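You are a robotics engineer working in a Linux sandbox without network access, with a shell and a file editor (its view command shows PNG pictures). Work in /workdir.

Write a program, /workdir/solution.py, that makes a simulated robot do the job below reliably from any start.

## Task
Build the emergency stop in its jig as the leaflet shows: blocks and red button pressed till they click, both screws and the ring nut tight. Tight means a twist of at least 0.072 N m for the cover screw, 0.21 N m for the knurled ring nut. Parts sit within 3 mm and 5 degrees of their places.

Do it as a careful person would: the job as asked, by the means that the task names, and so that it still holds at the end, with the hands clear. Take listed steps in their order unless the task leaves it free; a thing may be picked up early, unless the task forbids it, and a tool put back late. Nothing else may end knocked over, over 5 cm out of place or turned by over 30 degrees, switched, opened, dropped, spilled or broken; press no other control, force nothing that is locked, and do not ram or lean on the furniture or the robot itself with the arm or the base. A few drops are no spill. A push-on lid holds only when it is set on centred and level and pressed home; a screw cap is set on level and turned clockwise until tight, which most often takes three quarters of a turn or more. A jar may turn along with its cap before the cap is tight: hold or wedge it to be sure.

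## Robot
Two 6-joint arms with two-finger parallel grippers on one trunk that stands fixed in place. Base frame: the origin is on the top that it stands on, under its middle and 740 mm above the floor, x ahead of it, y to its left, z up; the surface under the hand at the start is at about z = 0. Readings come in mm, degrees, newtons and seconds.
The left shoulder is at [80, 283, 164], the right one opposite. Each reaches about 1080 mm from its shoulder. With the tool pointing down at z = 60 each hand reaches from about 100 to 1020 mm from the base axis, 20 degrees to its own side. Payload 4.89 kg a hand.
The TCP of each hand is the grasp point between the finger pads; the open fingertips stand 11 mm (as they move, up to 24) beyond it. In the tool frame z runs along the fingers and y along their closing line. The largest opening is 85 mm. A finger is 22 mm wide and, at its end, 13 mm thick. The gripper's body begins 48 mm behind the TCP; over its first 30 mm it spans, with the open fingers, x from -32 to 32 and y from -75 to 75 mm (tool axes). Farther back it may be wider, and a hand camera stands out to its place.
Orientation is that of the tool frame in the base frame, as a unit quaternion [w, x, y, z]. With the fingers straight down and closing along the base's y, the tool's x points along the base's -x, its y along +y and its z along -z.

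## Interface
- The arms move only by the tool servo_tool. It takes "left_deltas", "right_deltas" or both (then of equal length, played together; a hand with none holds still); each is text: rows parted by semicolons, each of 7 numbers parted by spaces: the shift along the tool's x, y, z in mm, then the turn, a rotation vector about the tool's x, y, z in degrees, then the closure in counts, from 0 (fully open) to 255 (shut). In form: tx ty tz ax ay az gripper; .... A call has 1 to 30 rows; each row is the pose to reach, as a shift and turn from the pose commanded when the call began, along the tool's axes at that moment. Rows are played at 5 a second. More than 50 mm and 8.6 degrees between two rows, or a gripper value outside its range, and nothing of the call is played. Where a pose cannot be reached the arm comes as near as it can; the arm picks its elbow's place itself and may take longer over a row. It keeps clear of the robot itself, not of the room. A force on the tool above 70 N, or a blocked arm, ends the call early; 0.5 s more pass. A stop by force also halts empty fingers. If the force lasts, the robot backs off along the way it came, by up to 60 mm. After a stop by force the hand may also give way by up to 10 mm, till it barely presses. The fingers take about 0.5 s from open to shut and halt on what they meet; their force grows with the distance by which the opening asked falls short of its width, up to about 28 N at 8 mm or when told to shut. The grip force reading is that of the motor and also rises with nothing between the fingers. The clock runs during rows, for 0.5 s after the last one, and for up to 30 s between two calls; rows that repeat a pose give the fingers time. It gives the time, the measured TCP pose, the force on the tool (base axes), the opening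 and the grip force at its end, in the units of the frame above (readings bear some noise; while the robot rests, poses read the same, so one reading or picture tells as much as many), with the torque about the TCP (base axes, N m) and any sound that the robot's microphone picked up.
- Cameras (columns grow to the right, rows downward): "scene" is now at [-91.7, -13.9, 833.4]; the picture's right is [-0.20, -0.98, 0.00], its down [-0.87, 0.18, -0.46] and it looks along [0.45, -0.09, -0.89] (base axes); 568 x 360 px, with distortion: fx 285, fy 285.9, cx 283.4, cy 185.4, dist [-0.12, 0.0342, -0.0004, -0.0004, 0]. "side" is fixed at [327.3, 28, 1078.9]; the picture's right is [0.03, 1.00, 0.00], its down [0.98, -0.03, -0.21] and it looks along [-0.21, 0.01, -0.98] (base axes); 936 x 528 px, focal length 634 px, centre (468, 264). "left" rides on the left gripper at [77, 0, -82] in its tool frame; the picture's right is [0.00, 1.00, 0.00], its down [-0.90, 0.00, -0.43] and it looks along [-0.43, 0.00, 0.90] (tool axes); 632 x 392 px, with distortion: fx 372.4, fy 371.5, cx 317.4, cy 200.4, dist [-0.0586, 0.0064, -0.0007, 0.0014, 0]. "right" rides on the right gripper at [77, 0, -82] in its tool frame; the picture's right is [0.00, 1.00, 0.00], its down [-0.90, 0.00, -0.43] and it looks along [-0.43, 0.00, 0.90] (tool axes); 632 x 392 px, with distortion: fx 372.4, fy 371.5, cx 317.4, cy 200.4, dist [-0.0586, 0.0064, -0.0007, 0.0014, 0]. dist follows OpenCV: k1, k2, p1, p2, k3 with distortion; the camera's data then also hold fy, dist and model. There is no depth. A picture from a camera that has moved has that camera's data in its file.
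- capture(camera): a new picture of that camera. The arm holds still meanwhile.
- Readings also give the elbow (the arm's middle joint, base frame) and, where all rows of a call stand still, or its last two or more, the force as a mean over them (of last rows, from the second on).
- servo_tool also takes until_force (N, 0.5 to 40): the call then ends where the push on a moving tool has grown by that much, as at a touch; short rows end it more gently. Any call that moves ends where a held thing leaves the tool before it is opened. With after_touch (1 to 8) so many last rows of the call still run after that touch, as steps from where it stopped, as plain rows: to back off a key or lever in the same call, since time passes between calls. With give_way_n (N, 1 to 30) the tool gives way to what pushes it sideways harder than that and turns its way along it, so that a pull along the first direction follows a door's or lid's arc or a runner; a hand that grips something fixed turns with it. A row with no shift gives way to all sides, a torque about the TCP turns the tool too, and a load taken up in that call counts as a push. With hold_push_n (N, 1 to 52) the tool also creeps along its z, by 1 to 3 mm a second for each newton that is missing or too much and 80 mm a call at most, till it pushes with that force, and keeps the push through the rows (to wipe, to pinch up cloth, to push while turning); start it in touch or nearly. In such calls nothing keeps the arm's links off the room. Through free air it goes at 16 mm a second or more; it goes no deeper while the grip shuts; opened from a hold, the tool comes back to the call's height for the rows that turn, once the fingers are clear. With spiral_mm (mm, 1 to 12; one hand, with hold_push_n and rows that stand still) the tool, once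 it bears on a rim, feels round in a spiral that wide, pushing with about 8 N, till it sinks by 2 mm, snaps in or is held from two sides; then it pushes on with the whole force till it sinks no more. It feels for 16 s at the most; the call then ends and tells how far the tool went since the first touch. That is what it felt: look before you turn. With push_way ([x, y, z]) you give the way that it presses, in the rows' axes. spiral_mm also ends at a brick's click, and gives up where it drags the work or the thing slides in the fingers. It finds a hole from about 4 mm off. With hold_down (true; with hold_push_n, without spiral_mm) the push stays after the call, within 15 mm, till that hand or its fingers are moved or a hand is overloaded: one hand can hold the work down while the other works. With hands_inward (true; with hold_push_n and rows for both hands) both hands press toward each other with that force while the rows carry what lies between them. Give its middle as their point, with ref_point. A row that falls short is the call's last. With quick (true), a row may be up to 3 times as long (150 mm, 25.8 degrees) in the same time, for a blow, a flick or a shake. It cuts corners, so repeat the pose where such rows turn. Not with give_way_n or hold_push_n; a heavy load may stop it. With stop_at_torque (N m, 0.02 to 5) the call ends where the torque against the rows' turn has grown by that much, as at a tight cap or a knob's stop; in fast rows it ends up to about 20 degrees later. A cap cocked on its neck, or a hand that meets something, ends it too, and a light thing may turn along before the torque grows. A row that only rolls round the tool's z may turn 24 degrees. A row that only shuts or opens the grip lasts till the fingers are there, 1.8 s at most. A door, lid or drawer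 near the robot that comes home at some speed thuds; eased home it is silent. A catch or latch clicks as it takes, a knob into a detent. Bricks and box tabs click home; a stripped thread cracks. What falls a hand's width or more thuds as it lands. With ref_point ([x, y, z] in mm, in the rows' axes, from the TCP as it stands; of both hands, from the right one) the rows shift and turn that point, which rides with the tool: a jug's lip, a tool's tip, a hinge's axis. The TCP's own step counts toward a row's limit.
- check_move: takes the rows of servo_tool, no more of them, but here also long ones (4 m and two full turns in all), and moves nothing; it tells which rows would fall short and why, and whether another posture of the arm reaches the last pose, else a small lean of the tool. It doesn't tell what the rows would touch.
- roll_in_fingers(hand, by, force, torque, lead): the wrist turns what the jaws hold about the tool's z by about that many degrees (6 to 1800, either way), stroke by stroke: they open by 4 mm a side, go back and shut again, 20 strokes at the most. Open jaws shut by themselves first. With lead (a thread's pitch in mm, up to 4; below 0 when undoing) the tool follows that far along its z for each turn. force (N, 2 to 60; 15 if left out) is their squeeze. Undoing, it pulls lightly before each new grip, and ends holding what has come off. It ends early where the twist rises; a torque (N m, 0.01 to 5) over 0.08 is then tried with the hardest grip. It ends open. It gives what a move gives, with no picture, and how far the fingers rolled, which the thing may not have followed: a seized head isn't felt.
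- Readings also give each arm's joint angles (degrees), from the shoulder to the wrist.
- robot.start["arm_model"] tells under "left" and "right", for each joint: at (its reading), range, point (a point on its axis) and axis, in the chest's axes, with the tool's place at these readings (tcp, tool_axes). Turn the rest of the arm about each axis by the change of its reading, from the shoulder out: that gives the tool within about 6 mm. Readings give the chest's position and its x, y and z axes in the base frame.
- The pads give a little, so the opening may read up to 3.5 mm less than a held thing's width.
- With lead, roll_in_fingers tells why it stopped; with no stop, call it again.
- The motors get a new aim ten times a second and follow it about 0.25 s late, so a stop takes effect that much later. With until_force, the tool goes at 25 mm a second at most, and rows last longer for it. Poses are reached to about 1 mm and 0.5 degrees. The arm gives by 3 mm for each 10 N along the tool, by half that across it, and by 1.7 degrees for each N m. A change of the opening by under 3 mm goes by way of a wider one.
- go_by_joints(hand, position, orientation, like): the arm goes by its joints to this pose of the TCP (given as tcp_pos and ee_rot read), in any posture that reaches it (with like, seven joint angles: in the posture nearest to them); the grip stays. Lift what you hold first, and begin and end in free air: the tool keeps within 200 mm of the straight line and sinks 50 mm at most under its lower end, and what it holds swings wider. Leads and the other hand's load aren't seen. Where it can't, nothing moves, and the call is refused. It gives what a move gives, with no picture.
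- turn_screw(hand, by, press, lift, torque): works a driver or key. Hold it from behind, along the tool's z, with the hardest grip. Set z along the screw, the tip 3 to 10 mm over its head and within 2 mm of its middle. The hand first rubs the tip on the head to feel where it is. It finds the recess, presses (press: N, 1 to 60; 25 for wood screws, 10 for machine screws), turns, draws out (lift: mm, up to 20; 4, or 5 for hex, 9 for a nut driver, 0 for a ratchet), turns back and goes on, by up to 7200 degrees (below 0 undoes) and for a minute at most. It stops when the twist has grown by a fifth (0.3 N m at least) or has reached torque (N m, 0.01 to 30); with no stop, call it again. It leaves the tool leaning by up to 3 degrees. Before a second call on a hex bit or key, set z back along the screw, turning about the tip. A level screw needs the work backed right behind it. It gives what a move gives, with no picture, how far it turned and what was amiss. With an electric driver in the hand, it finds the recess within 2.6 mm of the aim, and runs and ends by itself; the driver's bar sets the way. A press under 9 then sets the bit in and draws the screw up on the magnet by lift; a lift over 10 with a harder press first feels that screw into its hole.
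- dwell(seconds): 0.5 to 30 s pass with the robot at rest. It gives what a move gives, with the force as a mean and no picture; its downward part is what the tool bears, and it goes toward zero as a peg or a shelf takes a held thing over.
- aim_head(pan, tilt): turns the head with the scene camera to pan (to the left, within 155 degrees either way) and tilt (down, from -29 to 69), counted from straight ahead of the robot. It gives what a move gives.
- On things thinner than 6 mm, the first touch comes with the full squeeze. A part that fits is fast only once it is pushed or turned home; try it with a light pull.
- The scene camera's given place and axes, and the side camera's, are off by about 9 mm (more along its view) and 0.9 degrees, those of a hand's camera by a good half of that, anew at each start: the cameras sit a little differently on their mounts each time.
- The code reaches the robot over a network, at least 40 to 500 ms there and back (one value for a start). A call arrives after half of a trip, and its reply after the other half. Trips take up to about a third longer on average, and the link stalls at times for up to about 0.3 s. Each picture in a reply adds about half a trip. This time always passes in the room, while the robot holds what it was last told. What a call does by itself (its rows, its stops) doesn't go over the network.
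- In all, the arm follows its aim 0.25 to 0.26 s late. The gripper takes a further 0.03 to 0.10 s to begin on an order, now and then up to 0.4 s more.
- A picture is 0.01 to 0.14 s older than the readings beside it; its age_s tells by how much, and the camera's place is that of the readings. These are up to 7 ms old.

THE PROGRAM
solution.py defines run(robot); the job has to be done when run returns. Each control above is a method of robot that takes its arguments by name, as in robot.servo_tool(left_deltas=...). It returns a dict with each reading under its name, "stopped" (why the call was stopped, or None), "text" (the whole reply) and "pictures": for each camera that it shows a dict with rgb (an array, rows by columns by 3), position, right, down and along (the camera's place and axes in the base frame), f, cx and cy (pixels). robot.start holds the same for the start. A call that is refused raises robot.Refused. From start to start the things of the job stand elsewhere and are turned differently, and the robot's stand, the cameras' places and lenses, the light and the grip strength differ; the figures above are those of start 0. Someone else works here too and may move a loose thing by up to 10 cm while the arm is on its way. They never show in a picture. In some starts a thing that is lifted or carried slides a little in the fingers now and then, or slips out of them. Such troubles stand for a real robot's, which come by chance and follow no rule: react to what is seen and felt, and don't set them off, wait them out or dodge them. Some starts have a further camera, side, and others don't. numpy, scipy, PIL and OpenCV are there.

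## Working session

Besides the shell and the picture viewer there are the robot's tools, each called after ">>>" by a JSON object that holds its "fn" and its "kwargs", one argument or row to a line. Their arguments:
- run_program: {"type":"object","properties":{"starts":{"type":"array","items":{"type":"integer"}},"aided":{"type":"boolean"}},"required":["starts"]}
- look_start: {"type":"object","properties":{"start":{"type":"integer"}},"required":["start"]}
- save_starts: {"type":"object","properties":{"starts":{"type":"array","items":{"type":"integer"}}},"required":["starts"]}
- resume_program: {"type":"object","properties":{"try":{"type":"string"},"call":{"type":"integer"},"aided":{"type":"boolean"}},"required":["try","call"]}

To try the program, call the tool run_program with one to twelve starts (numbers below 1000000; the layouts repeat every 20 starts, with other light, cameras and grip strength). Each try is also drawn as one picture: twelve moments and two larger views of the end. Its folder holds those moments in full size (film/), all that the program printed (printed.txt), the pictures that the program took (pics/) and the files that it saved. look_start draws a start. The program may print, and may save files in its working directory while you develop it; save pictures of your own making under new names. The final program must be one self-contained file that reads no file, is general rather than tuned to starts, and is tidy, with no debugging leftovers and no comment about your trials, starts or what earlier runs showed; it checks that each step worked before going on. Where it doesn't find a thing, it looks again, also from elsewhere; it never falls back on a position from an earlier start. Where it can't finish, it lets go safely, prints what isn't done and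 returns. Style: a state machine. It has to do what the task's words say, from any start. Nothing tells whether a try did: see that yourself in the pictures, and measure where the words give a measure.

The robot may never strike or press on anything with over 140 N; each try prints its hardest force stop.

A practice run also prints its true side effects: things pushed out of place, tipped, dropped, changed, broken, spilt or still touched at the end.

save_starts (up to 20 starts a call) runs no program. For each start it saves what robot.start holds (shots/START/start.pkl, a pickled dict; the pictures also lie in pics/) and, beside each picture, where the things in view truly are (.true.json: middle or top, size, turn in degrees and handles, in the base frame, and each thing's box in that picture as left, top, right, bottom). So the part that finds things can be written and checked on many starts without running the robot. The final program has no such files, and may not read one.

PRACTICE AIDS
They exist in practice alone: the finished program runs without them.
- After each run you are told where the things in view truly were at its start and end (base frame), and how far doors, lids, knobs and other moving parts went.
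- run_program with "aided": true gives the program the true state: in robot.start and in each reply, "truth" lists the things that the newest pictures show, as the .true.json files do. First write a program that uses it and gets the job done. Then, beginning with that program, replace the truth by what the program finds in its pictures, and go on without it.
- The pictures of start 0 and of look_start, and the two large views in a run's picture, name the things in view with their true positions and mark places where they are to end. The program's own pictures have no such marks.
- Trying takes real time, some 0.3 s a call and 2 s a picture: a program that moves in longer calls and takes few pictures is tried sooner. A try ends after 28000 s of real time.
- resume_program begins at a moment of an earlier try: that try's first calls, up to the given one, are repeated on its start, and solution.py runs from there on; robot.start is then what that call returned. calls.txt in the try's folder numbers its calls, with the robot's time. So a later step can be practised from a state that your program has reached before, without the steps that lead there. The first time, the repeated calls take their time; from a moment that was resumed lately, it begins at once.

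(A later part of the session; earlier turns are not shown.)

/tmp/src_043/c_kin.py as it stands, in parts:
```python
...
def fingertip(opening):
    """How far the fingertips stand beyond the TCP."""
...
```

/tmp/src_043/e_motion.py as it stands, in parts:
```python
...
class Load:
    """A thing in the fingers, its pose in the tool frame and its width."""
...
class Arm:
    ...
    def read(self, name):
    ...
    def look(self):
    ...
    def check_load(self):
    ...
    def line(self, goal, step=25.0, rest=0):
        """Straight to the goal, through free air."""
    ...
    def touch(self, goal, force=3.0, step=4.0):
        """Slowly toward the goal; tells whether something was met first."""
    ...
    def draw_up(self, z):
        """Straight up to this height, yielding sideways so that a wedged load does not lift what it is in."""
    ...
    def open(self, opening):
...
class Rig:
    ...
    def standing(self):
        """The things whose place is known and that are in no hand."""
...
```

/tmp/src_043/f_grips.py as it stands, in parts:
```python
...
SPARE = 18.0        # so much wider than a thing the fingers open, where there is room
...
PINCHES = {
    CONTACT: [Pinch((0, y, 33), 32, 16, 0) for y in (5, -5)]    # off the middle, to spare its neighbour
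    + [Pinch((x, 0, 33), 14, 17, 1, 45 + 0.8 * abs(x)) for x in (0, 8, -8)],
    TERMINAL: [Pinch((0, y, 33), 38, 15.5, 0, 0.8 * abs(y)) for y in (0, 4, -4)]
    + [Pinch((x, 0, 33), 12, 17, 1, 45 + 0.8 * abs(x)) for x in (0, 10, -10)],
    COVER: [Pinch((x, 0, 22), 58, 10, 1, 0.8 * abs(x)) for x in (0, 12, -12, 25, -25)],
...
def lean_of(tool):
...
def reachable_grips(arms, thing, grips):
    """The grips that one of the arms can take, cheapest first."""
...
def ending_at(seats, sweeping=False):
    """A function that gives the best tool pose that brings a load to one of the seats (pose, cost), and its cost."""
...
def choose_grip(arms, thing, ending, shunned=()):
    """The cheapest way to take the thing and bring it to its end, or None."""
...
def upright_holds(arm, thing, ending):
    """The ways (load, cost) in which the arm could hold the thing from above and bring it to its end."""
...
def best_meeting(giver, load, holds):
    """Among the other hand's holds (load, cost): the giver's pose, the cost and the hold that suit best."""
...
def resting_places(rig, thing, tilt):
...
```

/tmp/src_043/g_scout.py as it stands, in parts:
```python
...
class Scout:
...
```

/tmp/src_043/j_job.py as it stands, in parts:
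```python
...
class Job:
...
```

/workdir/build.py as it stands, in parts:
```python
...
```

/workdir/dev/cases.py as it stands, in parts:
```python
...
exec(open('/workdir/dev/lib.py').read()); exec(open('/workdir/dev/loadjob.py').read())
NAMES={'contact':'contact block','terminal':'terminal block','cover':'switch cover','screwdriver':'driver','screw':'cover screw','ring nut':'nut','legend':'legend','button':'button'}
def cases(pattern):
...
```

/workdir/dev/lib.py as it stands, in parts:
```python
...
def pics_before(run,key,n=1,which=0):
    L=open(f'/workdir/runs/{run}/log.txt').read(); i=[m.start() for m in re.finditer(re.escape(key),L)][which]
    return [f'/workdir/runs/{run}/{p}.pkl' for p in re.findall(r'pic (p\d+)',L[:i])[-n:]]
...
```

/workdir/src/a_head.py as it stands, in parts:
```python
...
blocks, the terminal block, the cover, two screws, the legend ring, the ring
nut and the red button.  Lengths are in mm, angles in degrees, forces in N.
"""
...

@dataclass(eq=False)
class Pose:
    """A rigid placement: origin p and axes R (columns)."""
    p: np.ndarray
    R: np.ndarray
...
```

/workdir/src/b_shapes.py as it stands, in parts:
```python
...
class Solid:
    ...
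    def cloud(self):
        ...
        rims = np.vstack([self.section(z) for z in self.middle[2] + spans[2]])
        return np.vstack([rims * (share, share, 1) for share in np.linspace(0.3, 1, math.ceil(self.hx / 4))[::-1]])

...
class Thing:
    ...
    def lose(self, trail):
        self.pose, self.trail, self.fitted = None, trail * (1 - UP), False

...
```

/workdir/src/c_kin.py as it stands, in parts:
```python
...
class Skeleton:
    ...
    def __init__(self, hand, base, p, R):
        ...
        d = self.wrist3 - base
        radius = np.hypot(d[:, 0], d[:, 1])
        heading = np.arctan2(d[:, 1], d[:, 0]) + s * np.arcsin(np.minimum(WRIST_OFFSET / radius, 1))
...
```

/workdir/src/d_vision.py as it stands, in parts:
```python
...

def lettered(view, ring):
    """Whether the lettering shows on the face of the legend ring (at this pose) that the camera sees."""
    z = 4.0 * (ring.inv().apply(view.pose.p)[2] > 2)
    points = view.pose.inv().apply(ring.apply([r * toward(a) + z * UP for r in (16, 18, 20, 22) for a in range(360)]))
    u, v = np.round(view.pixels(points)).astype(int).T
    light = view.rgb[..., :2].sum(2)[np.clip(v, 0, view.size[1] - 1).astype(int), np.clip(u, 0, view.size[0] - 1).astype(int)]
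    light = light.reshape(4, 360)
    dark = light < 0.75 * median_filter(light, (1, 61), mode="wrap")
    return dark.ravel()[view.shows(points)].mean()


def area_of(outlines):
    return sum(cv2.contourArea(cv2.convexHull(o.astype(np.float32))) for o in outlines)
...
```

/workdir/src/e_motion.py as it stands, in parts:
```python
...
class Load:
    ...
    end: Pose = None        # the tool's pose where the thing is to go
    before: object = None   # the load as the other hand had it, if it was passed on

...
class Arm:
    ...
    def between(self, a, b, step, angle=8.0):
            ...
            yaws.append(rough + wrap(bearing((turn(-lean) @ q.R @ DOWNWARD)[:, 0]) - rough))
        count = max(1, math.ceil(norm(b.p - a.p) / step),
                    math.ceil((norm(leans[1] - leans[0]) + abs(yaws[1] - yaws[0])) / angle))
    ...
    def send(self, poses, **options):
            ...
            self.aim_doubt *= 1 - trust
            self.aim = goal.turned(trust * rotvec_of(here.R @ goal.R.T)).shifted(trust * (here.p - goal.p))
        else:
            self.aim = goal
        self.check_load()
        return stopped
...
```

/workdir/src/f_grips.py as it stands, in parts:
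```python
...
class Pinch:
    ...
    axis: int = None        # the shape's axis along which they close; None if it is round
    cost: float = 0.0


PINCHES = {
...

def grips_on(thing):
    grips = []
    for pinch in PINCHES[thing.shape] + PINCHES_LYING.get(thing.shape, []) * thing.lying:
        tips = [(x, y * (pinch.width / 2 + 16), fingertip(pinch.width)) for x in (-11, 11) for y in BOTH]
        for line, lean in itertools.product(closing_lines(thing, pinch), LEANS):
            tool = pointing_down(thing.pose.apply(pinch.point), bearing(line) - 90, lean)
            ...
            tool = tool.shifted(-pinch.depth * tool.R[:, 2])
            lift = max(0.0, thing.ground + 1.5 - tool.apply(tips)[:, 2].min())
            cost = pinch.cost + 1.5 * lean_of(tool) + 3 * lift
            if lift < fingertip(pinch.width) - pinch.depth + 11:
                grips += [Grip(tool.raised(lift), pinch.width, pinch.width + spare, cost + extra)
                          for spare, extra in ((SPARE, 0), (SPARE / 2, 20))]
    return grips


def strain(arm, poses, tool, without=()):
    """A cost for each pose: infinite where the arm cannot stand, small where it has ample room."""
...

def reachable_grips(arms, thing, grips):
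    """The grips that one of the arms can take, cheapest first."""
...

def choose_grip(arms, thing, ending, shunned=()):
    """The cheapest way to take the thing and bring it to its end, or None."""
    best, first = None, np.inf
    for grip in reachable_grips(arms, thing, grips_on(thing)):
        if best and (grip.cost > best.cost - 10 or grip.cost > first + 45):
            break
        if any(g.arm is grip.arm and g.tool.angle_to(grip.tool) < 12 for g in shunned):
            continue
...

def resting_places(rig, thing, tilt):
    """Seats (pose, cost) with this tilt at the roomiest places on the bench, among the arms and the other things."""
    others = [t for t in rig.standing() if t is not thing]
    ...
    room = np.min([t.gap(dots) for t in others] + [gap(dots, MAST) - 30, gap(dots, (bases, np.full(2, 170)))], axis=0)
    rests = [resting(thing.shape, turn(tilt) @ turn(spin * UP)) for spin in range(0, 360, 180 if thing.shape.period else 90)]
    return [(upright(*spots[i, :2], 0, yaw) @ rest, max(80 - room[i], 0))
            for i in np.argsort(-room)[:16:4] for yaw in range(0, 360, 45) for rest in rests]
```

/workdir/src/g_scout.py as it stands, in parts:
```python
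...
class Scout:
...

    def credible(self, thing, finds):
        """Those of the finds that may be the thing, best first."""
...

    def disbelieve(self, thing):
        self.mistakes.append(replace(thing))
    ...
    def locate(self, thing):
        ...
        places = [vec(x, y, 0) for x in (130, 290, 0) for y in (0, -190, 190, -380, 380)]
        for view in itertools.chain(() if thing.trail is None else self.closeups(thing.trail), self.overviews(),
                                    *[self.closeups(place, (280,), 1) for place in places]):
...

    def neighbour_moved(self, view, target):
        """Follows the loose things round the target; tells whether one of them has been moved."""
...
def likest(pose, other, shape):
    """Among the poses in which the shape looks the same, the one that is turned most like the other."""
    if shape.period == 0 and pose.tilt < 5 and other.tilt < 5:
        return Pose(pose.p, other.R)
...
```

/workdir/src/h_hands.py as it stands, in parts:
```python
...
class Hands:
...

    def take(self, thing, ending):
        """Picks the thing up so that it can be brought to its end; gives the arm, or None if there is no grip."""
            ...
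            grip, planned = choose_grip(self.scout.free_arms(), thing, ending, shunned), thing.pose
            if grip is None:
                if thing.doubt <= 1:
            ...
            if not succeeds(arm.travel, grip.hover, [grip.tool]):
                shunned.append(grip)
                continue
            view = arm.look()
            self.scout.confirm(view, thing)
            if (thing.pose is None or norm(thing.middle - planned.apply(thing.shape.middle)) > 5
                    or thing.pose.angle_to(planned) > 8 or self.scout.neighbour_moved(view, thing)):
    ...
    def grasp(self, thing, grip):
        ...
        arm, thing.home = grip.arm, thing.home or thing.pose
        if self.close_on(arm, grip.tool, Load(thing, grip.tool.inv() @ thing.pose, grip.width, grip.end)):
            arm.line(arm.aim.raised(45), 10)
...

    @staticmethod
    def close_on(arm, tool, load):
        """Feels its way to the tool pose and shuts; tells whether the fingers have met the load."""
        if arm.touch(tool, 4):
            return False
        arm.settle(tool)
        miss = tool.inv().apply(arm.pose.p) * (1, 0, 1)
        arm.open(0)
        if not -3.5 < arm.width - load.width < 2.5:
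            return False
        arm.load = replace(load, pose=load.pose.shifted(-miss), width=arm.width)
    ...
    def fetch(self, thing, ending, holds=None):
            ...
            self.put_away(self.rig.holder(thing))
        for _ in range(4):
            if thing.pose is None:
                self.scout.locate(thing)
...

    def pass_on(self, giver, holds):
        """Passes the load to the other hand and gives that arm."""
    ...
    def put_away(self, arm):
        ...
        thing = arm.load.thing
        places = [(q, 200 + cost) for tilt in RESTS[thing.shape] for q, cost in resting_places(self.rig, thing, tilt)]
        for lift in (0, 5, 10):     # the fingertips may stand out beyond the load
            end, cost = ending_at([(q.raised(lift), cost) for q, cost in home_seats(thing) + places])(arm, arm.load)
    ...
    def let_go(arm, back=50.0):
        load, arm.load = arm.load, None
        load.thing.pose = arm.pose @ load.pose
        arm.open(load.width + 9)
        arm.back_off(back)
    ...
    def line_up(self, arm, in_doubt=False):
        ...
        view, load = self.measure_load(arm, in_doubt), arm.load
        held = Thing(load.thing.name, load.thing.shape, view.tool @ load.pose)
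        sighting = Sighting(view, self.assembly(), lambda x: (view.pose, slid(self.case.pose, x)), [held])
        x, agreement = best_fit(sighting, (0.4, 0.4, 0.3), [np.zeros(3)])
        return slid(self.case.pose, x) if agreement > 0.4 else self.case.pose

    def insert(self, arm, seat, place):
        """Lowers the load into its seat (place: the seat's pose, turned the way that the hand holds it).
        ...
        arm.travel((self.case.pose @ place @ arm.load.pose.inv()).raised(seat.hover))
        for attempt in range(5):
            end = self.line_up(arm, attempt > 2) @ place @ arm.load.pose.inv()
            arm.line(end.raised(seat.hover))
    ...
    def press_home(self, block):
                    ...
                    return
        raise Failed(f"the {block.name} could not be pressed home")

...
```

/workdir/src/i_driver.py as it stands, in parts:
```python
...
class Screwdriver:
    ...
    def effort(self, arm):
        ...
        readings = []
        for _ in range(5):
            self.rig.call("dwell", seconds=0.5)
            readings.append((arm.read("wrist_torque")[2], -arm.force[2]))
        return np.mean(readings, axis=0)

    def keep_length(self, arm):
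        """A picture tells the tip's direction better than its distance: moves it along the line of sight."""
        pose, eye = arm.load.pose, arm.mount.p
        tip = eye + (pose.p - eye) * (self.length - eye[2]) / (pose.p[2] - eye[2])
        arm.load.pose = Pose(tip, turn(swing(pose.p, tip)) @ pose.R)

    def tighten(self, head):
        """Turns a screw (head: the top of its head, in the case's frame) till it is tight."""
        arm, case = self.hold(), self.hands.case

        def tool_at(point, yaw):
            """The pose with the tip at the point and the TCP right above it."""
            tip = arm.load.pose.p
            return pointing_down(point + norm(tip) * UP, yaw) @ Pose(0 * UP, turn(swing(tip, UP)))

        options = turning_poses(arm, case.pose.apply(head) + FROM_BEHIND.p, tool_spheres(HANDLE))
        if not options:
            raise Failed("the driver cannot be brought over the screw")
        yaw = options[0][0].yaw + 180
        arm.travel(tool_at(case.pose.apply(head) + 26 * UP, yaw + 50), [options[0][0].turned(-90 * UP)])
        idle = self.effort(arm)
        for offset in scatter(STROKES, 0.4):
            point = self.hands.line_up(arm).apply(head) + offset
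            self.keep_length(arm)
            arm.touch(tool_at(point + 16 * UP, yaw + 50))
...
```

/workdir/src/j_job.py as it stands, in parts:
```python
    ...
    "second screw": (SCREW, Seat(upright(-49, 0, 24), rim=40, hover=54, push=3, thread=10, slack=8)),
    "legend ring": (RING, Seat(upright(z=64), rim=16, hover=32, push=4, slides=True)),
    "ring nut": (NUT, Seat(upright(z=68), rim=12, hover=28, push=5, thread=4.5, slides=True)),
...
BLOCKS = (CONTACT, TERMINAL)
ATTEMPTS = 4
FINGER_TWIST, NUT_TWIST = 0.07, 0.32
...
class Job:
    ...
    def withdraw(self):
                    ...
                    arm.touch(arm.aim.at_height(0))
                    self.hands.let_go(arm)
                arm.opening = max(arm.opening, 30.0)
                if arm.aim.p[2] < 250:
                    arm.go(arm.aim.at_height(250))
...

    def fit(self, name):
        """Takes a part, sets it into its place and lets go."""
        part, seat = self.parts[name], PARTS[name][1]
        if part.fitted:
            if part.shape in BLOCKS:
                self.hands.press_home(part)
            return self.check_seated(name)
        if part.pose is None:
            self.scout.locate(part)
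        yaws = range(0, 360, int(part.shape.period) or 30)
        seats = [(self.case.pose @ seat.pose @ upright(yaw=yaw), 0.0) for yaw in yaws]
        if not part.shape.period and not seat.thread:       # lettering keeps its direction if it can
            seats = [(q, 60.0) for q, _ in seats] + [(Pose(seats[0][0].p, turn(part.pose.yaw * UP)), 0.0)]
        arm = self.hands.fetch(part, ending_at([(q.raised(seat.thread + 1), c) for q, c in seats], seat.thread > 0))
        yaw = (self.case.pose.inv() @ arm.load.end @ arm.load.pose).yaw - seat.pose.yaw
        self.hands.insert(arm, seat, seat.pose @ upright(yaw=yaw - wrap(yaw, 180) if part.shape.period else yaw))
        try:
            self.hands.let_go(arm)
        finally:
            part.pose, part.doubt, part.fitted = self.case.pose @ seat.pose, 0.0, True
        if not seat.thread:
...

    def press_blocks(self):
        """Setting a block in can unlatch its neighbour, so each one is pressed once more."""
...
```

```bash
cd /workdir; cp -r src /tmp/src_044pre; cat > /tmp/e9.py <<'EOF'
exec(open('/workdir/dev/sub.py').read())
# ---- scout
cut('g','    def credible(self, thing, finds):','    def disbelieve','''    def mistaken(self, thing, find):
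        """Whether a find like this one has been looked at closely before, and did not hold."""
        for wrong in (t for t in self.mistakes if t.shape is thing.shape):
            apart, alike = norm(find.pose.apply(wrong.shape.middle) - wrong.middle), find.pose.R[2] @ wrong.pose.R[2]
            if (apart < 8 and abs(alike) > 0.9) if find.credible(thing.shape) else apart < 30:
                return True
        return False

    def credible(self, thing, finds):
        """Those of the finds that may be the thing, best first."""
        return sorted((f for f in finds if f.credible(thing.shape) and not self.mistaken(thing, f)),
                      key=lambda f: -f.score)

    def leads(self, thing, finds):
        """Those of the finds that may be the thing as it leans on another one, best first."""
        least = 0.6 if thing.shape.colour in NEUTRALS else 0.35
        finds = [f for f in finds if f.overlap > least and self.close_to_others(thing, f.pose)]
        return sorted((f for f in finds if not self.mistaken(thing, f)), key=lambda f: -f.score)

    def close_to_others(self, thing, pose):
        return any(replace(thing, pose=pose).touches(other, 15) for other in self.rig.standing() if other is not thing)

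    def finds(self, views, thing, near=None):
        return self.credible(thing, [find for view in views for find in self.finder(view, thing).finds(near)])

''')
cut('g','        for view in itertools.chain(() if thing.trail','    def neighbour_moved','''        rounds = [() if thing.trail is None else self.closeups(thing.trail), self.overviews()]
        for views in rounds + [self.closeups(place, (280,), 1) for place in places]:
            finds = []
            for view in views:
                finds += self.finder(view, thing).finds()
                if self.follow(thing, self.credible(thing, finds)):
                    return
            if self.follow(thing, self.leads(thing, finds)[:4]):
                return
        self.mistakes = []
        raise Failed(f"the {thing.name} is nowhere to be seen")

    def follow(self, thing, finds):
        """Examines one find after another; tells whether one of them is the thing."""
        for find in finds:
            if not self.mistaken(thing, find):
                thing.pose, thing.ground, thing.doubt = find.pose, find.ground, 2.0
                if self.examine(thing):
                    return True
        return False

    def examine(self, thing):
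        """Looks closely from several sides how the thing rests; tells whether it is there."""
        finders = [self.finder(view, thing) for view in self.closeups(thing.middle, (230,), 3)]
        finds = self.joint_finds(finders, thing)
        sure = self.credible(thing, finds)
        rough = [f for f in finds if f.overlap > 0.7 and (f.agreement > 0.4 or thing.shape.colour not in NEUTRALS)]
        if finders and not sure + rough:
            self.disbelieve(thing)
            return False
        for find in sure[:1] or sorted(rough, key=lambda f: -f.score)[:1]:
            thing.pose, thing.ground, thing.rough = likest(find.pose, thing.pose, thing.shape), find.ground, not sure
        thing.doubt = 1.0
        return True

    def joint_finds(self, finders, thing):
        """The poses near the thing's own that fit all the finders' views."""
        middle, shape = thing.middle, thing.shape
        rough = [(finder, find) for finder in finders for find in finder.finds(middle, 110) + [finder.again(thing)]
                 if find.overlap > 0.35 and norm(find.pose.apply(shape.middle) - middle) < 70]
        flat = [replace(f, pose=f.pose.turned(yaw * UP, f.pose.apply(shape.middle)), likely=min(f.likely, 0))
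                for _, f in rough if f.overlap > 0.6
                for yaw in range(0, 360, 90 if shape.period and f.pose.tilt > 5 else 360)]
        finds = [seen_by_all(finders, find) for find in flat]
        if len(finders) > 1 and (self.close_to_others(thing, thing.pose) or not self.credible(thing, finds)):
            finds += leaning_finds(finders, rough)
        return finds

    def confirm(self, view, thing):
        """Measures a thing in a close view; one that is not there loses its pose."""
        middle, finder = thing.middle, self.finder(view, thing)
        again = finder.again(thing)
        finds = self.credible(thing, finder.finds(middle) + [again])
        if finds:
            find = max(finds, key=lambda f: f.score + 0.3 * (norm(f.pose.apply(thing.shape.middle) - middle) < 20))
            thing.pose, thing.ground, thing.doubt = likest(find.pose, thing.pose, thing.shape), find.ground, 1.0
        elif thing.doubt > 1 or again.overlap < 0.6:
            thing.lose(middle)

''')
cut('g','    if shape.period == 0 and pose.tilt < 5','    twins =','''    if shape.two_faced and pose.R[:, 2] @ other.R[:, 2] < -0.2:
        pose = shape.turned_over(pose)
    if shape.period == 0 and min(abs(pose.R[2, 2]), abs(other.R[2, 2])) > 0.996 and pose.angle_to(other) > 0:
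        return Pose(pose.p, turn(swing(other.R[:, 2], pose.R[:, 2]) * (pose.R[2, 2] * other.R[2, 2] > 0)) @ other.R)
''')
EOF
cat dev/sub.py; cat dev/dry.py | head -30
```

```text
def sub(f,a,b,n=1):
    f='/workdir/src/'+[x for x in __import__('os').listdir('/workdir/src') if x.startswith(f)][0] if len(f)==1 else f
    s=open(f).read(); assert s.count(a)>=1,(f,a); open(f,'w').write(s.replace(a,b) if n==0 else s.replace(a,b,n))
def cut(f,a,b,new):
    f='/workdir/src/'+[x for x in __import__('os').listdir('/workdir/src') if x.startswith(f)][0] if len(f)==1 else f
    s=open(f).read(); i=s.index(a); j=s.index(b,i) if b else len(s); open(f,'w').write(s[:i]+new+s[j:])
exec(open('/workdir/dev/lib.py').read())
import builtins
NOTE=[]
def close_on(arm,tool,load):
    arm.line(tool); arm.opening=0; arm.rig.robot.hold[arm.hand]=load.width; arm.open(0); arm.load=replace(load)
    if load.before: NOTE.append(f'pass{tool.p.round()}g{hands_gap(load,load.before):.0f}')
    return True
Hands.close_on=staticmethod(close_on)
Hands.measure_load=staticmethod(lambda arm:None)
Hands.line_up=lambda s,arm:s.case.pose
def press_in(s,arm,seat,bottom): arm.line(arm.aim.at_height(bottom)); return True
Hands.press_in=press_in
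Arm.look=lambda s:None
Scout.confirm=lambda s,v,t:setattr(t,'doubt',1.0)
def examine(s,t): NOTE.append("examine"); list(s.closeups(t.middle,(230,),3)); t.doubt=1.0
Scout.examine=examine
Scout.neighbour_moved=lambda *a:False
def locate(s,t): raise SystemExit('locate '+t.name)
Scout.locate=locate
Job.check_seated=lambda *a:None
Screwdriver.effort=lambda s,a:(0,0)
def tturn(s,arm,idle): arm.line(arm.aim.turned(-140*UP)); return True
Screwdriver.turn=tturn
_touch=Arm.touch
def touch(s,goal,force=3.0,step=4.0):
    if s.load and s.load.thing.shape is DRIVER and s.load.pose.R[2,2]<-.9 and step==1.5 and force==3: _touch(s,goal.at_height(68+182.5)); return True
    if s.load and force==3 and step==1.5: return _touch(s,goal.raised(4))
    return _touch(s,goal,force,step)
Arm.touch=touch
_cg=choose_grip
```

```bash
cd /workdir; grep -h -o "stopped in row [0-9]*[^|]*left the tool[^|]*" runs/04*/log.txt | sed 's/row [0-9]*/row N/' | sort | uniq -c | head -3
python3 - <<'EOF'
s=open('/tmp/e9.py').read(); i=s.index("cut('g','    if shape.period == 0 and pose.tilt")
open('/tmp/e9.py','w').write(s[:i]+'''
cut('g','    if shape.period == 0 and pose.tilt < 5','    twins =',"""    if shape.two_faced and pose.R[:, 2] @ other.R[:, 2] < 0:
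        pose = shape.turned_over(pose)
    if shape.period == 0 and pose.R[2, 2] * other.R[2, 2] > 0.996:
        return Pose(pose.p, other.R)
""")
''')
EOF
cat >> /tmp/e9.py <<'EOF'
sub('b',"self.pose, self.trail, self.fitted = None, trail * (1 - UP), False","self.pose, self.trail, self.fitted, self.rough = None, trail * (1 - UP), False, False")
sub('b',"for share in np.linspace(0.3, 1, math.ceil(self.hx / 4))[::-1]])","for share in np.linspace(1, 0.3, math.ceil(self.hx / 4))])")
sub('c',"radius = np.hypot(d[:, 0], d[:, 1])","radius = np.maximum(norm(d[:, :2]), 1)")
sub('e',"""        count = max(1, math.ceil(norm(b.p - a.p) / step),""","""        if a.angle_to(b) < 30:
            yaws[1] = yaws[0] + wrap(yaws[1] - yaws[0])
        count = max(1, math.ceil(norm(b.p - a.p) / step),""")
sub('e',"""            self.aim = goal
        self.check_load()""","""            self.aim = goal
        if "left the tool" in str(reply["stopped"]):
            self.rig.call("dwell", seconds=1)
        self.check_load()""")
sub('e',"""    before: object = None ""","""    rough: bool = False     # it was taken anyhow, only to be moved
    before: object = None """)
# ---- grips
sub('f',"""    cost: float
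    arm: Arm = None""","""    cost: float
    rough: bool = False
    arm: Arm = None""")
sub('f',"""            lift = max(0.0, thing.ground + 1.5 - tool.apply(tips)[:, 2].min())
""","""            lift = max(0.0, thing.ground + (0.2 if thin else 1.5) - tool.apply(tips)[:, 2].min())
""")
sub('f',"""    grips = []
    for pinch in PINCHES[""","""    grips, thin = [], thing.top - thing.ground < 10
    for pinch in PINCHES[""")
sub('f',"""            cost = pinch.cost + 1.5 * lean_of(tool) + 3 * lift
""","""            cost = pinch.cost + 1.5 * lean_of(tool) + 3 * lift
            if thin and lean:   # only the pads' lowest corners reach down to it
                corners = sorted(tool.apply(tips), key=lambda tip: tip[2])[:2]
                tool = tool.shifted((thing.pose.apply(pinch.point) - np.mean(corners, axis=0)) * (1 - UP))
""")
sub('f',"def strain(arm,",'''def rough_grips(thing):
    """Grips from any side on whatever part of the thing then lies between the pads."""
    cloud, grips = thing.pose.apply(thing.shape.cloud), []
    for yaw, lean in itertools.product(range(0, 360, 15), (0, 20, -20, 40, -40)):
        frame = pointing_down(thing.middle, yaw, lean)
        x, y, z = frame.inv().apply(cloud).T
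        for aside, reach in itertools.product(np.linspace(x.min() - 2, x.max() + 2, 7), (6, 11, 20, 32)):
            tip = z[np.abs(x - aside) < 11].min(initial=np.inf) + reach
            inner, outer = [(np.abs(x - aside) < 11 + margin) & (z < tip + margin) for margin in (-2, 1)]
            if not inner.any() or not 2 < np.ptp(y[outer]) < 72:
                continue
            low, high = y[outer].min(), y[outer].max()
            touching = [np.c_[x, z][outer & (np.abs(y - side) < 1.5)] for side in (low, high)]
            askew, taper = norm(touching[0][:, None] - touching[1]).min(), high - low - np.ptp(y[inner])
            tool = frame @ Pose(vec(aside, (low + high) / 2, tip - fingertip(high - low)), np.eye(3))
            if taper < 3 and askew < 3 + 0.3 * (high - low) and tool.apply(tip_corners(high - low))[:, 2].min() > 0.2:
                cost = abs(lean) + 0.5 * abs(aside) + 3 * askew + 15 * taper + 150 / reach
                grips += [Grip(tool, high - low, min(5 * math.ceil((high - low + spare) / 5), 85), cost + extra, True)
                          for spare, extra in ((SPARE, 0), (6, 20))]
    return grips


def strain(arm,''')
sub('f',"""        tips = [(x, y * (pinch.width / 2 + 16), fingertip(pinch.width)) for x in (-11, 11) for y in BOTH]
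""","""        tips = tip_corners(pinch.width)
""")
sub('f',"def grips_on(thing):",'''def tip_corners(opening):
    return [(x, y * (opening / 2 + 16), fingertip(opening)) for x in (-11, 11) for y in BOTH]


def grips_on(thing):''')
sub('f',"def choose_grip(arms, thing, ending, shunned=()):","def choose_grip(arms, thing, grips, ending, shunned):")
sub('f',"The cheapest way to take the thing and bring it to its end, or None.","The cheapest of the grips with which an arm can take the thing and bring it to its end, or None.")
sub('f',"reachable_grips(arms, thing, grips_on(thing)):","reachable_grips(arms, thing, grips):")
sub('f',"g.tool.angle_to(grip.tool) < 12 for g in shunned):","g.tool.angle_to(grip.tool) < 12 and norm(g.tool.p - grip.tool.p) < 30\n               for g in shunned):")
sub('f','''def resting_places(rig, thing, tilt):
    """Seats (pose, cost) with this tilt at''','''def resting_places(rig, thing, axes):
    """Seats (pose, cost), tilted like these axes, at''')
sub('f',"the roomiest places on the bench, among the arms and the other things.","the roomiest places among the arms and the other things.")
sub('f',"""    rests = [resting(thing.shape, turn(tilt) @ turn(spin * UP)) for spin in range(0, 360, 180 if thing.shape.period else 90)]
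    return [(upright(*spots[i, :2], 0, yaw) @ rest,""","""    spins = range(0, 360, 180 if thing.shape.period else 90)
    rests = [resting(thing.shape, axes @ turn(spin * UP)) for spin in spins]
    return [(upright(*spots[i, :2], 5, yaw) @ rest,""")
sub('f',"""

@dataclass(eq=False)
class Grip:""","""TOPPLING = (0, 70, 0)
WAYS_DOWN = {**RESTS, RING: [STANDING, TOPPLING, UPSIDE_DOWN], NUT: [STANDING, ON_END, UPSIDE_DOWN],
             BUTTON: [(0, 60, 0), TOPPLING, UPSIDE_DOWN]}


@dataclass(eq=False)
class Grip:""")
sub('f',"}\nTOPPLING" if False else "TOPPLING = (0, 70, 0)","TOPPLING = (0, 70, 0)")
# ---- hands
cut('h','    def take(self, thing, ending):','            if grip is None:','''    def take(self, thing, ending, rough=False):
        """Picks the thing up so that it can be brought to its end; gives the arm, or None if there is no grip."""
        shunned, misses = [], 0
        for _ in range(8):
            if thing.pose is None:
                self.scout.locate(thing)
            thing.rough |= misses > 2
            if misses > 2 or thing.rough and not rough:
                return None
            grips, planned = rough_grips(thing) if rough else grips_on(thing), thing.pose
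            grip = choose_grip(self.scout.free_arms(), thing, grips, ending, shunned)
''')
sub('h',"""            shunned.append(grip)
        raise Failed(f"the {thing.name} could not be picked up")""","""            shunned.append(grip)
            misses += 1
            if misses > 1:
                self.scout.examine(thing)
        raise Failed(f"the {thing.name} could not be picked up")""")
sub('h',"""        if self.close_on(arm, grip.tool, Load(thing, grip.tool.inv() @ thing.pose, grip.width, grip.end)):""","""        load = Load(thing, grip.tool.inv() @ thing.pose, grip.width, grip.end, grip.rough)
        if self.close_on(arm, grip.tool, load):""")
sub('h',"""        if not -3.5 < arm.width - load.width < 2.5:
""","""        if not (arm.width > 1.5 if load.rough else -3.5 < arm.width - load.width < 2.5):
""")
cut('h','''        for _ in range(4):
            if thing.pose is None:''','    def pass_on','''        for _ in range(5):
            if thing.pose is None:
                self.scout.locate(thing)
            if thing.lying and not (thing.shape.two_faced and thing.pose.tilt > 135):
                holds = holds or {arm: upright_holds(arm, thing, ending) for arm in self.rig.arms.values()}
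                arm = self.take(thing, lambda arm, load: best_meeting(arm, load, holds)[:2])
                if arm:
                    return self.pass_on(arm, holds)
            arm = ending and self.take(thing, ending)
            if arm:
                return arm
            if not self.rearrange(thing):
                self.scout.disbelieve(thing)
                break
        raise Failed(f"no hand can bring the {thing.name} to its place")

    def rearrange(self, thing):
        """Moves a thing to a free place, if it can into a way of resting that is known; tells whether it could."""
        for tilt in WAYS_DOWN[thing.shape] + [None]:
            places = resting_places(self.rig, thing, turn(tilt) if tilt else thing.pose.R)
            arm = self.take(thing, ending_at(places), rough=not tilt)
            if arm:
                self.set_down(arm, arm.load.end @ arm.load.pose)
                thing.ground, thing.doubt, thing.trail = 0.0, 2.0, thing.middle * (1 - UP)
                self.scout.examine(thing)
                return True
        return False

''')
sub('h',"""        places = [(q, 200 + cost) for tilt in RESTS[thing.shape] for q, cost in resting_places(self.rig, thing, tilt)]
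""","""        ways = [(turn(tilt), 200) for tilt in WAYS_DOWN[thing.shape]] + [((arm.aim @ arm.load.pose).R, 400)]
        places = [(q, extra + cost) for axes, extra in ways for q, cost in resting_places(self.rig, thing, axes)]
""")
sub('h',"""        load.thing.pose = arm.pose @ load.pose
        arm.open(load.width + 9)""","""        load.thing.pose, load.thing.doubt = arm.pose @ load.pose, 2.0
        arm.open(min(load.width + (50 if load.rough else 9), 85))""")
sub('h',"thing.ground, thing.doubt, thing.trail = 0.0, 2.0, thing.middle * (1 - UP)","thing.ground, thing.trail = 0.0, thing.middle * (1 - UP)")
sub('h',"""        held = Thing(load.thing.name, load.thing.shape, view.tool @ load.pose)
""","""        held = Thing(load.thing.name, load.thing.shape, view.tool @ load.pose)
        if held.shape is RING and load.thing.trail is not None and not lettered(view, held.pose):
            self.wrong_side_up(load)
""")
sub('h',"""    def insert(self, arm, seat, place):""",'''    @staticmethod
    def wrong_side_up(load):
        load.pose = load.thing.shape.turned_over(load.pose)
        raise Failed(f"the {load.thing.name} is upside down")

    def insert(self, arm, seat, place):''')
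cut('h','''        for attempt in range(5):
            end = self.line_up''','    def press_in','''        sunk = 0
        for attempt in range(5):
            end = self.line_up(arm, attempt > 2) @ place @ arm.load.pose.inv()
            arm.line(end.raised(seat.hover))
            if self.feel_in(arm, seat, end, scatter(8, 0.6 + 0.15 * attempt)):
                if arm.load.thing.shape is not NUT or arm.pose.p[2] > end.p[2] + seat.thread - 3:
                    return
                sunk += 1       # upside down, it passes over the start of the thread
            arm.draw_up(end.p[2] + seat.hover)
            if sunk > 1:
                self.wrong_side_up(arm.load)
        raise Failed(f"the {arm.load.thing.name} does not go into its place")

    def feel_in(self, arm, seat, end, offsets):
        """Tries one offset from the end pose after another; tells whether the load has got down."""
        clear, bottom = end.raised(seat.rim + 3), end.p[2] + seat.thread
        if arm.touch(clear):
            clear = clear.at_height(arm.aim.p[2] + 3)
        for k, offset in enumerate(offsets):
            arm.line(clear.shifted(offset))
            if self.press_in(arm, seat, bottom) or (seat.slides and k % 4 == 2 and self.slide_in(arm, seat, bottom)):
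                return True
            arm.draw_up(clear.p[2])
        return False

''')
sub('h',"""        raise Failed(f"the {block.name} could not be pressed home")""","""        raise Missing(block)""")
# ---- job
sub('j',"push=4, slides=True","push=4, slack=11.5, slides=True")
sub('j',"ATTEMPTS = 4","ATTEMPTS = 5")
cut('j','    def fit(self, name):','        yaws = range(0, 360, int(part','''    def fit(self, name):
        """Sets a part into its place, unless it is there already, and looks whether it sits right."""
        part, seat = self.parts[name], PARTS[name][1]
        if part.fitted:
            return
        if part.pose is None:
            self.scout.locate(part)
        place = self.case.pose @ seat.pose
        there = norm(part.middle - place.apply(part.shape.middle)) < 2 and part.pose.tilt < 3
        arm = None if there else self.set_in(part, seat)
        part.pose, part.doubt, part.fitted = place, 0.0, True
        if seat.thread or self.seated(part, arm):
            return
        if part.shape not in BLOCKS:
            raise Missing(part)
        self.hands.press_home(part)

    def set_in(self, part, seat):
        """Takes a part, lowers it into its seat and lets go; gives the arm that did it."""
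''')
cut('j','''        try:
            self.hands.let_go(arm)
        finally:''','    def press_blocks','''        succeeds(self.hands.let_go, arm)
        return arm

    def seated(self, part, arm=None):
        """Looks whether a part stands at the height of its seat."""
        covers = [self.case] + [t for t in self.parts.values() if t.fitted and t is not part]
        views = itertools.chain([arm.look()] if arm else [], self.scout.closeups(part.middle, (170, 220)))
        fits = (fit_height(view, part.shape, part.pose, covers) for view in views)
        return any(agreement > 0.45 and abs(height) < 2 for height, agreement in fits)

''')
sub('j',"""            self.check_seated(name)


def run""","""            if not self.seated(self.parts[name]):
                raise Failed(f"the {name} is not seen in its seat")


def run""")
EOF
python3 /tmp/e9.py && python3 build.py dev/harness.py && python3 -c "import solution" && grep -n "check_seated\|RESTS" src/*.py dev/*.py | cut -c1-120
cat > /tmp/t5.py <<'EOF'
exec(open('/workdir/dev/cases.py').read())
out=[]
for f in sorted(glob.glob('/workdir/runs/04[0-3]*/log.txt')):
    d=os.path.dirname(f); L=open(f).read().split('\n'); job=None; n=0
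    for i,l in enumerate(L):
        m=re.match(r' held legend ring .* at\[(.*?)\]',l)
        if m and n<2:
            p=re.search(r'pic (p\d+)',L[i-1])
            if not p: continue
            job=job or load_job(sorted(glob.glob(d+'/job_*'))[-1]); o=pickle.load(open(f'{d}/{p[1]}.pkl','rb'))
            job.rig.arms[o['hand']].mount=Pose(*o['mount']); v=job_view(job,f'{d}/{p[1]}.pkl'); q=fit_held(v,RING,Pose(*o['load'][1:]),True)[0]
            T=[t.get('tilt') for t in (v.truth or []) if 'legend' in t['name']]; n+=1
            out.append(f"{d[14:17]}_{d[23:]} {lettered(v,v.tool@q):.3f}{T or ''}")
print(' | '.join(out))
EOF
export OMP_NUM_THREADS=1 OPENBLAS_NUM_THREADS=1; python3 /tmp/t5.py
```

```text
     11 stopped in row N (left hand): the held thing left the tool; the commanded pose is now the measured one
      7 stopped in row N (right hand): the held thing left the tool; the commanded pose is now the measured one
src/d_vision.py:260:RESTS = {JIG: [STANDING], TRAY: [STANDING], LEAFLET: [(0, 26, 0)], DRIVER: [(0, 87.5, 0)],
src/d_vision.py:380:        for z, tilt in itertools.product([ground] + [behind] * (behind > max(ground, 20) + 5), RESTS
src/d_vision.py:381:            rests.append((resting(shape, turn(tilt)).raised(z), z, -0.05 * (tilt != RESTS[shape][0] 
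src/f_grips.py:44:WAYS_DOWN = {**RESTS, RING: [STANDING, TOPPLING, UPSIDE_DOWN], NUT: [STANDING, ON_END, UPSIDE_DOWN],
dev/dry.py:20:Job.check_seated=lambda *a:None
040_103 0.068[1] | 040_11 0.067[0] | 040_117 0.069[0] | 040_14 0.063[1] | 040_19 0.062[2] | 040_3 0.061[0] | 042_204 0.062 | 042_206 0.074 | 042_207 0.064 | 042_208 0.062 | 042_211 0.065 | 043_0 0.056[0] | 043_0 0.062[0] | 043_11 0.060[1] | 043_11 0.058[1] | 043_12 0.067[6] | 043_12 0.067[1] | 043_14 0.000[179] | 043_14 0.000[180] | 043_16 0.062[0] | 043_17 0.069[39] | 043_17 0.065[0] | 043_2 0.062[0] | 043_3 0.058[1] | 043_3 0.056[0] | 043_5 0.067[0] | 043_5 0.068[1] | 043_8 0.063[0] | 043_9 0.062[0]
```

```bash
cd /workdir; python3 - <<'EOF'
exec(open('/workdir/dev/sub.py').read())
cut('d','def lettered(view, ring):','def area_of','''def lettered(view, ring):
    """Whether the lettering shows on the upper face of the legend ring, which is at this pose."""
    circles = np.array([[r * toward(a) + 4 * UP for a in range(360)] for r in (16, 18, 20, 22)])
    points = view.pose.inv().apply(ring.apply(circles.reshape(-1, 3)))
    u, v = np.clip(np.round(view.pixels(points)), 0, view.size - 1).astype(int).T
    light = view.rgb[v, u, :2].sum(1).reshape(4, 360)
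    dark = light < 0.75 * median_filter(light, (1, 61), mode="wrap")
    return dark.ravel()[view.shows(points)].mean() > 0.02


''')
EOF
cat > /tmp/t6.py <<'EOF'
exec(open('/workdir/dev/cases.py').read())
def ways(job,thing,label):
    rig=job.rig; arms=list(rig.arms.values()); out=[]
    for a in arms: a.load=None
    name=thing.name
    if name in PARTS:
        seat=PARTS[name][1]; seats=[((job.case.pose@seat.pose@upright(yaw=y)).raised(seat.thread+1),0.) for y in range(0,360,int(thing.shape.period) or 30)]; ending=ending_at(seats,seat.thread>0)
        if thing.lying and not(thing.shape.two_faced and thing.pose.tilt>135):
            t=time.time(); holds={a:upright_holds(a,thing,ending) for a in arms}; g=choose_grip(arms,thing,grips_on(thing),lambda a,l:best_meeting(a,l,holds)[:2],[]); out.append(f"pass {g and (round(g.cost),round(lean_of(g.tool)))} {time.time()-t:.0f}s")
        t=time.time(); g=choose_grip(arms,thing,grips_on(thing),ending,[]); out.append(f"direct {g and (round(g.cost),round(lean_of(g.tool)),round(lean_of(g.end)))} {time.time()-t:.0f}s")
    for tilt in WAYS_DOWN[thing.shape]+[None]:
        t=time.time(); G=grips_on(thing) if tilt else rough_grips(thing)
        g=choose_grip(arms,thing,G,ending_at(resting_places(rig,thing,turn(tilt) if tilt else thing.pose.R)),[])
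        out.append(f"{tilt} n{len(G)} {g and (round(g.cost),round(lean_of(g.tool)),round(lean_of(g.end)),round(g.width))} {time.time()-t:.0f}s")
        if g and not tilt: out.append(f"at {thing.pose.inv().apply(g.tool.apply([0,0,fingertip(g.width)]))} line {thing.pose.R.T@g.tool.R[:,1]}")
    print(label,' | '.join(out),flush=True)
def put(job,name,tilt,x,y,yaw=0):
    t=thing_of(job,name); t.pose=upright(x,y,0,yaw)@resting(t.shape,turn(tilt)); t.ground=0.; t.doubt=1.; t.fitted=False; return t
if sys.argv[1]=='0':
    f=sorted(glob.glob('/workdir/runs/043_start3/job_*RING*'))[0]
    for name,tilt in (('legend ring',UPSIDE_DOWN),('ring nut',UPSIDE_DOWN),('ring nut',ON_END),('red button',UPSIDE_DOWN),('legend ring',ON_END)):
        job=load_job(f); ways(job,put(job,name,tilt,300,20),f'{name} {tilt}')
else:
    for c in list(cases('043_start3'))+list(cases('043_start11'))+list(cases('043_start19'))+list(cases('043_start14'))+list(cases('043_start17'))+list(cases('043_start5')):
        k=c['job'].split('/')[3][9:]+c['pics'][0][-8:-4]
        if k in('3p060','11p068','19p017','14p042','17p041','5p029'):
            job,thing,views=prepare(c); thing.rough=False; job.scout.closeups=lambda *a:views
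            if job.scout.examine(thing): ways(job,thing,f'{k} {thing.name} {thing.middle} t{thing.pose.tilt:.0f} rough{thing.rough}')
            else: print(k,'not found',true_of(views,c['name'],c['spot'][0]),[(t.name,t.fitted) for t in job.rig.standing() if t.shape is COVER])
EOF
export OMP_NUM_THREADS=1 OPENBLAS_NUM_THREADS=1; python3 /tmp/t6.py 0 > /tmp/o0 2>&1 & python3 /tmp/t6.py 1 > /tmp/o1 2>&1; wait; cat /tmp/o0 /tmp/o1 | cut -c1-420
```

```text
legend ring (180, 0, 0) direct None 2s | (0, 0, 0) n528 None 3s | (0, 70, 0) n528 (225, 55, 57, 54) 4s | (180, 0, 0) n528 (15, 0, 0, 54) 2s | None n0 None 1s
ring nut (180, 0, 0) direct None 2s | (0, 0, 0) n528 None 3s | (0, 90, 0) n528 (171, 45, 45, 32) 7s | (180, 0, 0) n528 (15, 0, 0, 32) 2s | None n1248 (32, 0, 0, 32) 6s | at [ 0. -0.  6.] line [-0.87  0.5   0.  ]
ring nut (0, 90, 0) pass (9, 0) 2s | direct None 0s | (0, 0, 0) n44 None 0s | (0, 90, 0) n44 (7, 0, 0, 32) 1s | (180, 0, 0) n44 None 0s | None n2424 (15, 0, 0, 11) 11s | at [4.  0.  5.5] line [ 0. -0.  1.]
red button (180, 0, 0) pass (122, 28) 86s | direct None 3s | (0, 60, 0) n528 None 4s | (0, 70, 0) n528 (228, 55, 55, 40) 4s | (180, 0, 0) n528 (12, 0, 0, 40) 3s | None n2640 (12, 0, 0, 39) 11s | at [ 0. -0. 32.] line [ 0.87 -0.5  -0.  ]
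legend ring (0, 90, 0) pass (72, 0) 11s | direct None 0s | (0, 0, 0) n44 None 0s | (0, 70, 0) n44 (37, 0, 20, 54) 2s | (180, 0, 0) n44 None 1s | None n1420 (12, 0, 0, 4) 8s | at [ 5. -0.  2.] line [-0.  0. -1.]
3p060 red button [ 209.89 -133.97   14.08] t54 roughFalse pass None 1s | direct None 0s | (0, 60, 0) n44 None 0s | (0, 70, 0) n44 None 0s | (180, 0, 0) n44 None 0s | None n1640 (25, 0, 0, 41) 6s | at [ 7.82  2.54 15.94] line [ 0.6  -0.14  0.79]
11p068 red button [259.51   5.72  14.32] t60 roughFalse pass None 1s | direct None 0s | (0, 60, 0) n44 None 0s | (0, 70, 0) n44 None 0s | (180, 0, 0) n44 None 0s | None n1760 (41, 0, 0, 41) 12s | at [ 7.53 -0.05 15.68] line [-0.5  -0.01 -0.87]
5p029 legend ring [132.67  25.29  56.79] t44 roughTrue pass None 1s | direct None 0s | (0, 0, 0) n44 None 0s | (0, 70, 0) n44 None 0s | (180, 0, 0) n44 None 0s | None n932 (38, 0, 0, 41) 5s | at [-17.25  -2.46  -2.18] line [-0.08  0.99  0.13]
```

```bash
cd /workdir; cat > /tmp/t7.py <<'EOF'
exec(open('/workdir/dev/cases.py').read())
def test(run,step,name,first,n=4,cover=True):
    d=f'/workdir/runs/{run}'; J=[f for f in sorted(glob.glob(d+'/job_*')) if f.endswith(step+'.pkl')]; job=load_job(J[-1]); thing=thing_of(job,name)
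    for a in job.rig.arms.values(): a.load=None
    views=[job_view(job,f'{d}/p{first+k:03d}.pkl') for k in range(n)]; thing.lose(vec(0,0,0)); s=job.scout; s.mistakes=[]
    s.closeups=lambda p,*a:[v for v in views if v.shows(v.pose.inv().apply([p]))[0]][:3]
    t=time.time(); finds=[f for v in views for f in s.finder(v,thing).finds()]; C=s.credible(thing,finds); L=s.leads(thing,finds)[:4]
    ok=s.follow(thing,C) or s.follow(thing,L); T=true_of(views,name,thing.middle if ok else vec(130,50,50))
    print(run,name,'cred',len(C),'leads',[(tuple(f.pose.apply(thing.shape.middle).round().astype(int).tolist()),round(f.overlap,2)) for f in L],ok and (thing.middle.round(1),round(thing.pose.tilt),thing.rough),T and (T['centre'],T.get('tilt')),f'{time.time()-t:.0f}s',flush=True)
A=[('043_start19','COVER','cover',17),('043_start14','RING','legend ring',42),('043_start17','NUT','ring nut',41),('043_start5','RING','legend ring',29,3),('043_start11','RING','legend ring',53,3),('043_start2','NUT','ring nut',29,3),('043_start8','COVER','cover',29,3),('043_start5','RING','legend ring',34,3)]
for a in A[int(sys.argv[1])::2]:
    try: test(*a)
    except Exception as e: print(a,repr(e))
EOF
export OMP_NUM_THREADS=1 OPENBLAS_NUM_THREADS=1; python3 /tmp/t7.py 0 > /tmp/o0 2>&1 & python3 /tmp/t7.py 1 > /tmp/o1 2>&1; wait; cat /tmp/o0 /tmp/o1 | cut -c1-330
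```

```text
043_start19 cover cred 2 leads [((152, 182, 25), 0.93), ((143, 188, 25), 0.89), ((152, 182, 25), 0.93), ((143, 188, 25), 0.89)] (array([-83.7,  55.1,  29. ]), 90, False) ([148.0, 185.0, 34.0], 9) 12s
043_start17 ring nut cred 8 leads [((146, -97, 34), 0.86), ((146, -97, 34), 0.86), ((167, -4, 70), 0.88), ((170, -13, 80), 0.88)] (array([167.4,  -7. ,  70.9]), 9, False) ([167.0, -7.0, 71.0], 8) 22s
043_start11 legend ring cred 1 leads [((225, -58, 20), 0.71), ((195, -51, 20), 0.37), ((223, -41, 20), 0.36)] False ([211.0, -38.0, 45.0], 76) 12s
043_start8 cover cred 6 leads [((-114, -152, 25), 0.74), ((-114, -152, 25), 0.74), ((143, -79, 43), 0.8), ((143, -79, 43), 0.8)] (array([388. ,   7.9,  25. ]), 0, False) ([147.0, -77.0, 54.0], 12) 6s
043_start14 legend ring cred 0 leads [] False ([95.0, 172.0, 44.0], 105) 0s
043_start5 legend ring cred 1 leads [((127, -32, 20), 0.76), ((134, 28, 20), 0.71), ((133, 22, 66), 0.75), ((127, 29, 66), 0.47)] (array([132.7,  25.3,  56.8]), 44, True) ([130.0, 29.0, 77.0], 25) 7s
043_start2 ring nut cred 7 leads [((199, -27, 34), 0.82), ((135, -17, 24), 0.74), ((199, -27, 34), 0.82), ((138, -9, 34), 0.86)] (array([195.4, -21.6,  43. ]), 90, False) ([213.0, 144.0, 36.0], 180) 6s
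043_start5 legend ring cred 1 leads [((168, 77, 20), 0.59), ((181, 26, 20), 0.64), ((138, 45, 66), 0.54), ((128, 32, 66), 0.5)] False ([130.0, 29.0, 77.0], 25) 19s
```

```bash
cd /workdir; sed -n 40,70p dev/lib.py; for r in 043_start5 043_start2; do ls runs/$r | grep job_ | tr '\n' ' '; echo; done; grep -n "STEP\|p029\|p034\|FORCED" runs/043_start5/log.txt | cut -c1-100 | head -20
```

```text
    im=v.rgb[:,:,::-1].astype(np.uint8).copy()
    if blind: cv2.drawContours(im,cv2.findContours(v.blind,cv2.RETR_LIST,cv2.CHAIN_APPROX_NONE)[0],-1,(0,255,255),1)
    im=cv2.resize(im,None,fx=sc,fy=sc,interpolation=cv2.INTER_CUBIC); U=[]
    for shape,pose in items:
        uv=v.project(pose.apply(shape.edges(pose.inv().apply(v.pose.p))[0])); U.append(uv)
        for q in uv: cv2.circle(im,tuple(np.round(((np.clip(q,-999,999)+.5)*sc-.5)*8).astype(int)),8,(255,0,255),-1,cv2.LINE_AA,3)
    if box:
        c=np.clip(((U[0].min(0)+U[0].max(0))/2*sc).astype(int),0,(v.size*sc).astype(int)); im=cv2.copyMakeBorder(im,box,box,box,box,0); im=im[c[1]+box//2:c[1]+box//2+box,c[0]+box//2:c[0]+box//2+box]
    return im
def sheet(ims,cols,f='/workdir/v/a.png'):
    ims=list(ims)
    while len(ims)%cols: ims.append(ims[0]*0)
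    cv2.imwrite(f,np.vstack([np.hstack(ims[i:i+cols]) for i in range(0,len(ims),cols)]))
def run_view(f):
    """A saved picture as a View with its own mount; also its load."""
    o=pickle.load(open(f,'rb')); d=os.path.dirname(f)
    if d not in RIGS: RIGS[d]=Rig(Fake(pickle.load(open(d+'/start.pkl','rb'))),[])
    rig=RIGS[d]; rig.readings.update(o['readings']); a=rig.arms[o['hand']]; a.opening=0; a.mount=Pose(*o['mount'])
    v=a.view_of(o['picture']); v.truth=o.get('truth'); v.load=o['load'] and (o['load'][0],Pose(*o['load'][1:])); return v
RIGS={}
import re
def pics_before(run,key,n=1,which=0):
    L=open(f'/workdir/runs/{run}/log.txt').read(); i=[m.start() for m in re.finditer(re.escape(key),L)][which]
    return [f'/workdir/runs/{run}/{p}.pkl' for p in re.findall(r'pic (p\d+)',L[:i])[-n:]]
def pics_after(run,key,n=1,skip=0,which=0):
    L=open(f'/workdir/runs/{run}/log.txt').read(); i=[m.start() for m in re.finditer(re.escape(key),L)][which]
    return [f'/workdir/runs/{run}/{p}.pkl' for p in re.findall(r'pic (p\d+)',L[i:])[skip:skip+n]]
job_0000_SURVEY.pkl job_0040_COVER.pkl job_0057_RING.pkl job_0079_RING.pkl job_0313_RING.pkl job_0438_RING.pkl job_0567_RING.pkl job_0681_RING.pkl 
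job_0000_SURVEY.pkl job_0042_COVER.pkl job_0053_COVER.pkl job_0078_RING.pkl job_0094_NUT.pkl job_0106_NUT.pkl job_0140_BUTTON.pkl job_0147_BUTTON.pkl job_0235_BUTTON.pkl job_0336_BUTTON.pkl job_0427_BUTTON.pkl job_0525_BUTTON.pkl 
1:STEP SURVEY call 0 t0 real 0
18:STEP CALIBRATE call 14 t31 real 42
45:STEP INVENTORY call 38 t101 real 132
68:STEP COVER call 40 t122 real 216
92:STEP RING call 57 t160 real 277
124:FORCED DROP legend ring [126.9  52.5 118.7]
126:STEP RING call 79 t242 real 428
141:  #88 pic p029 right
159:  #99 pic p034 right
443:STEP RING call 313 t704 real 1061
650:STEP RING call 438 t1078 real 1522
862:STEP RING call 567 t1447 real 1898
1053:STEP RING call 681 t1769 real 2199
```

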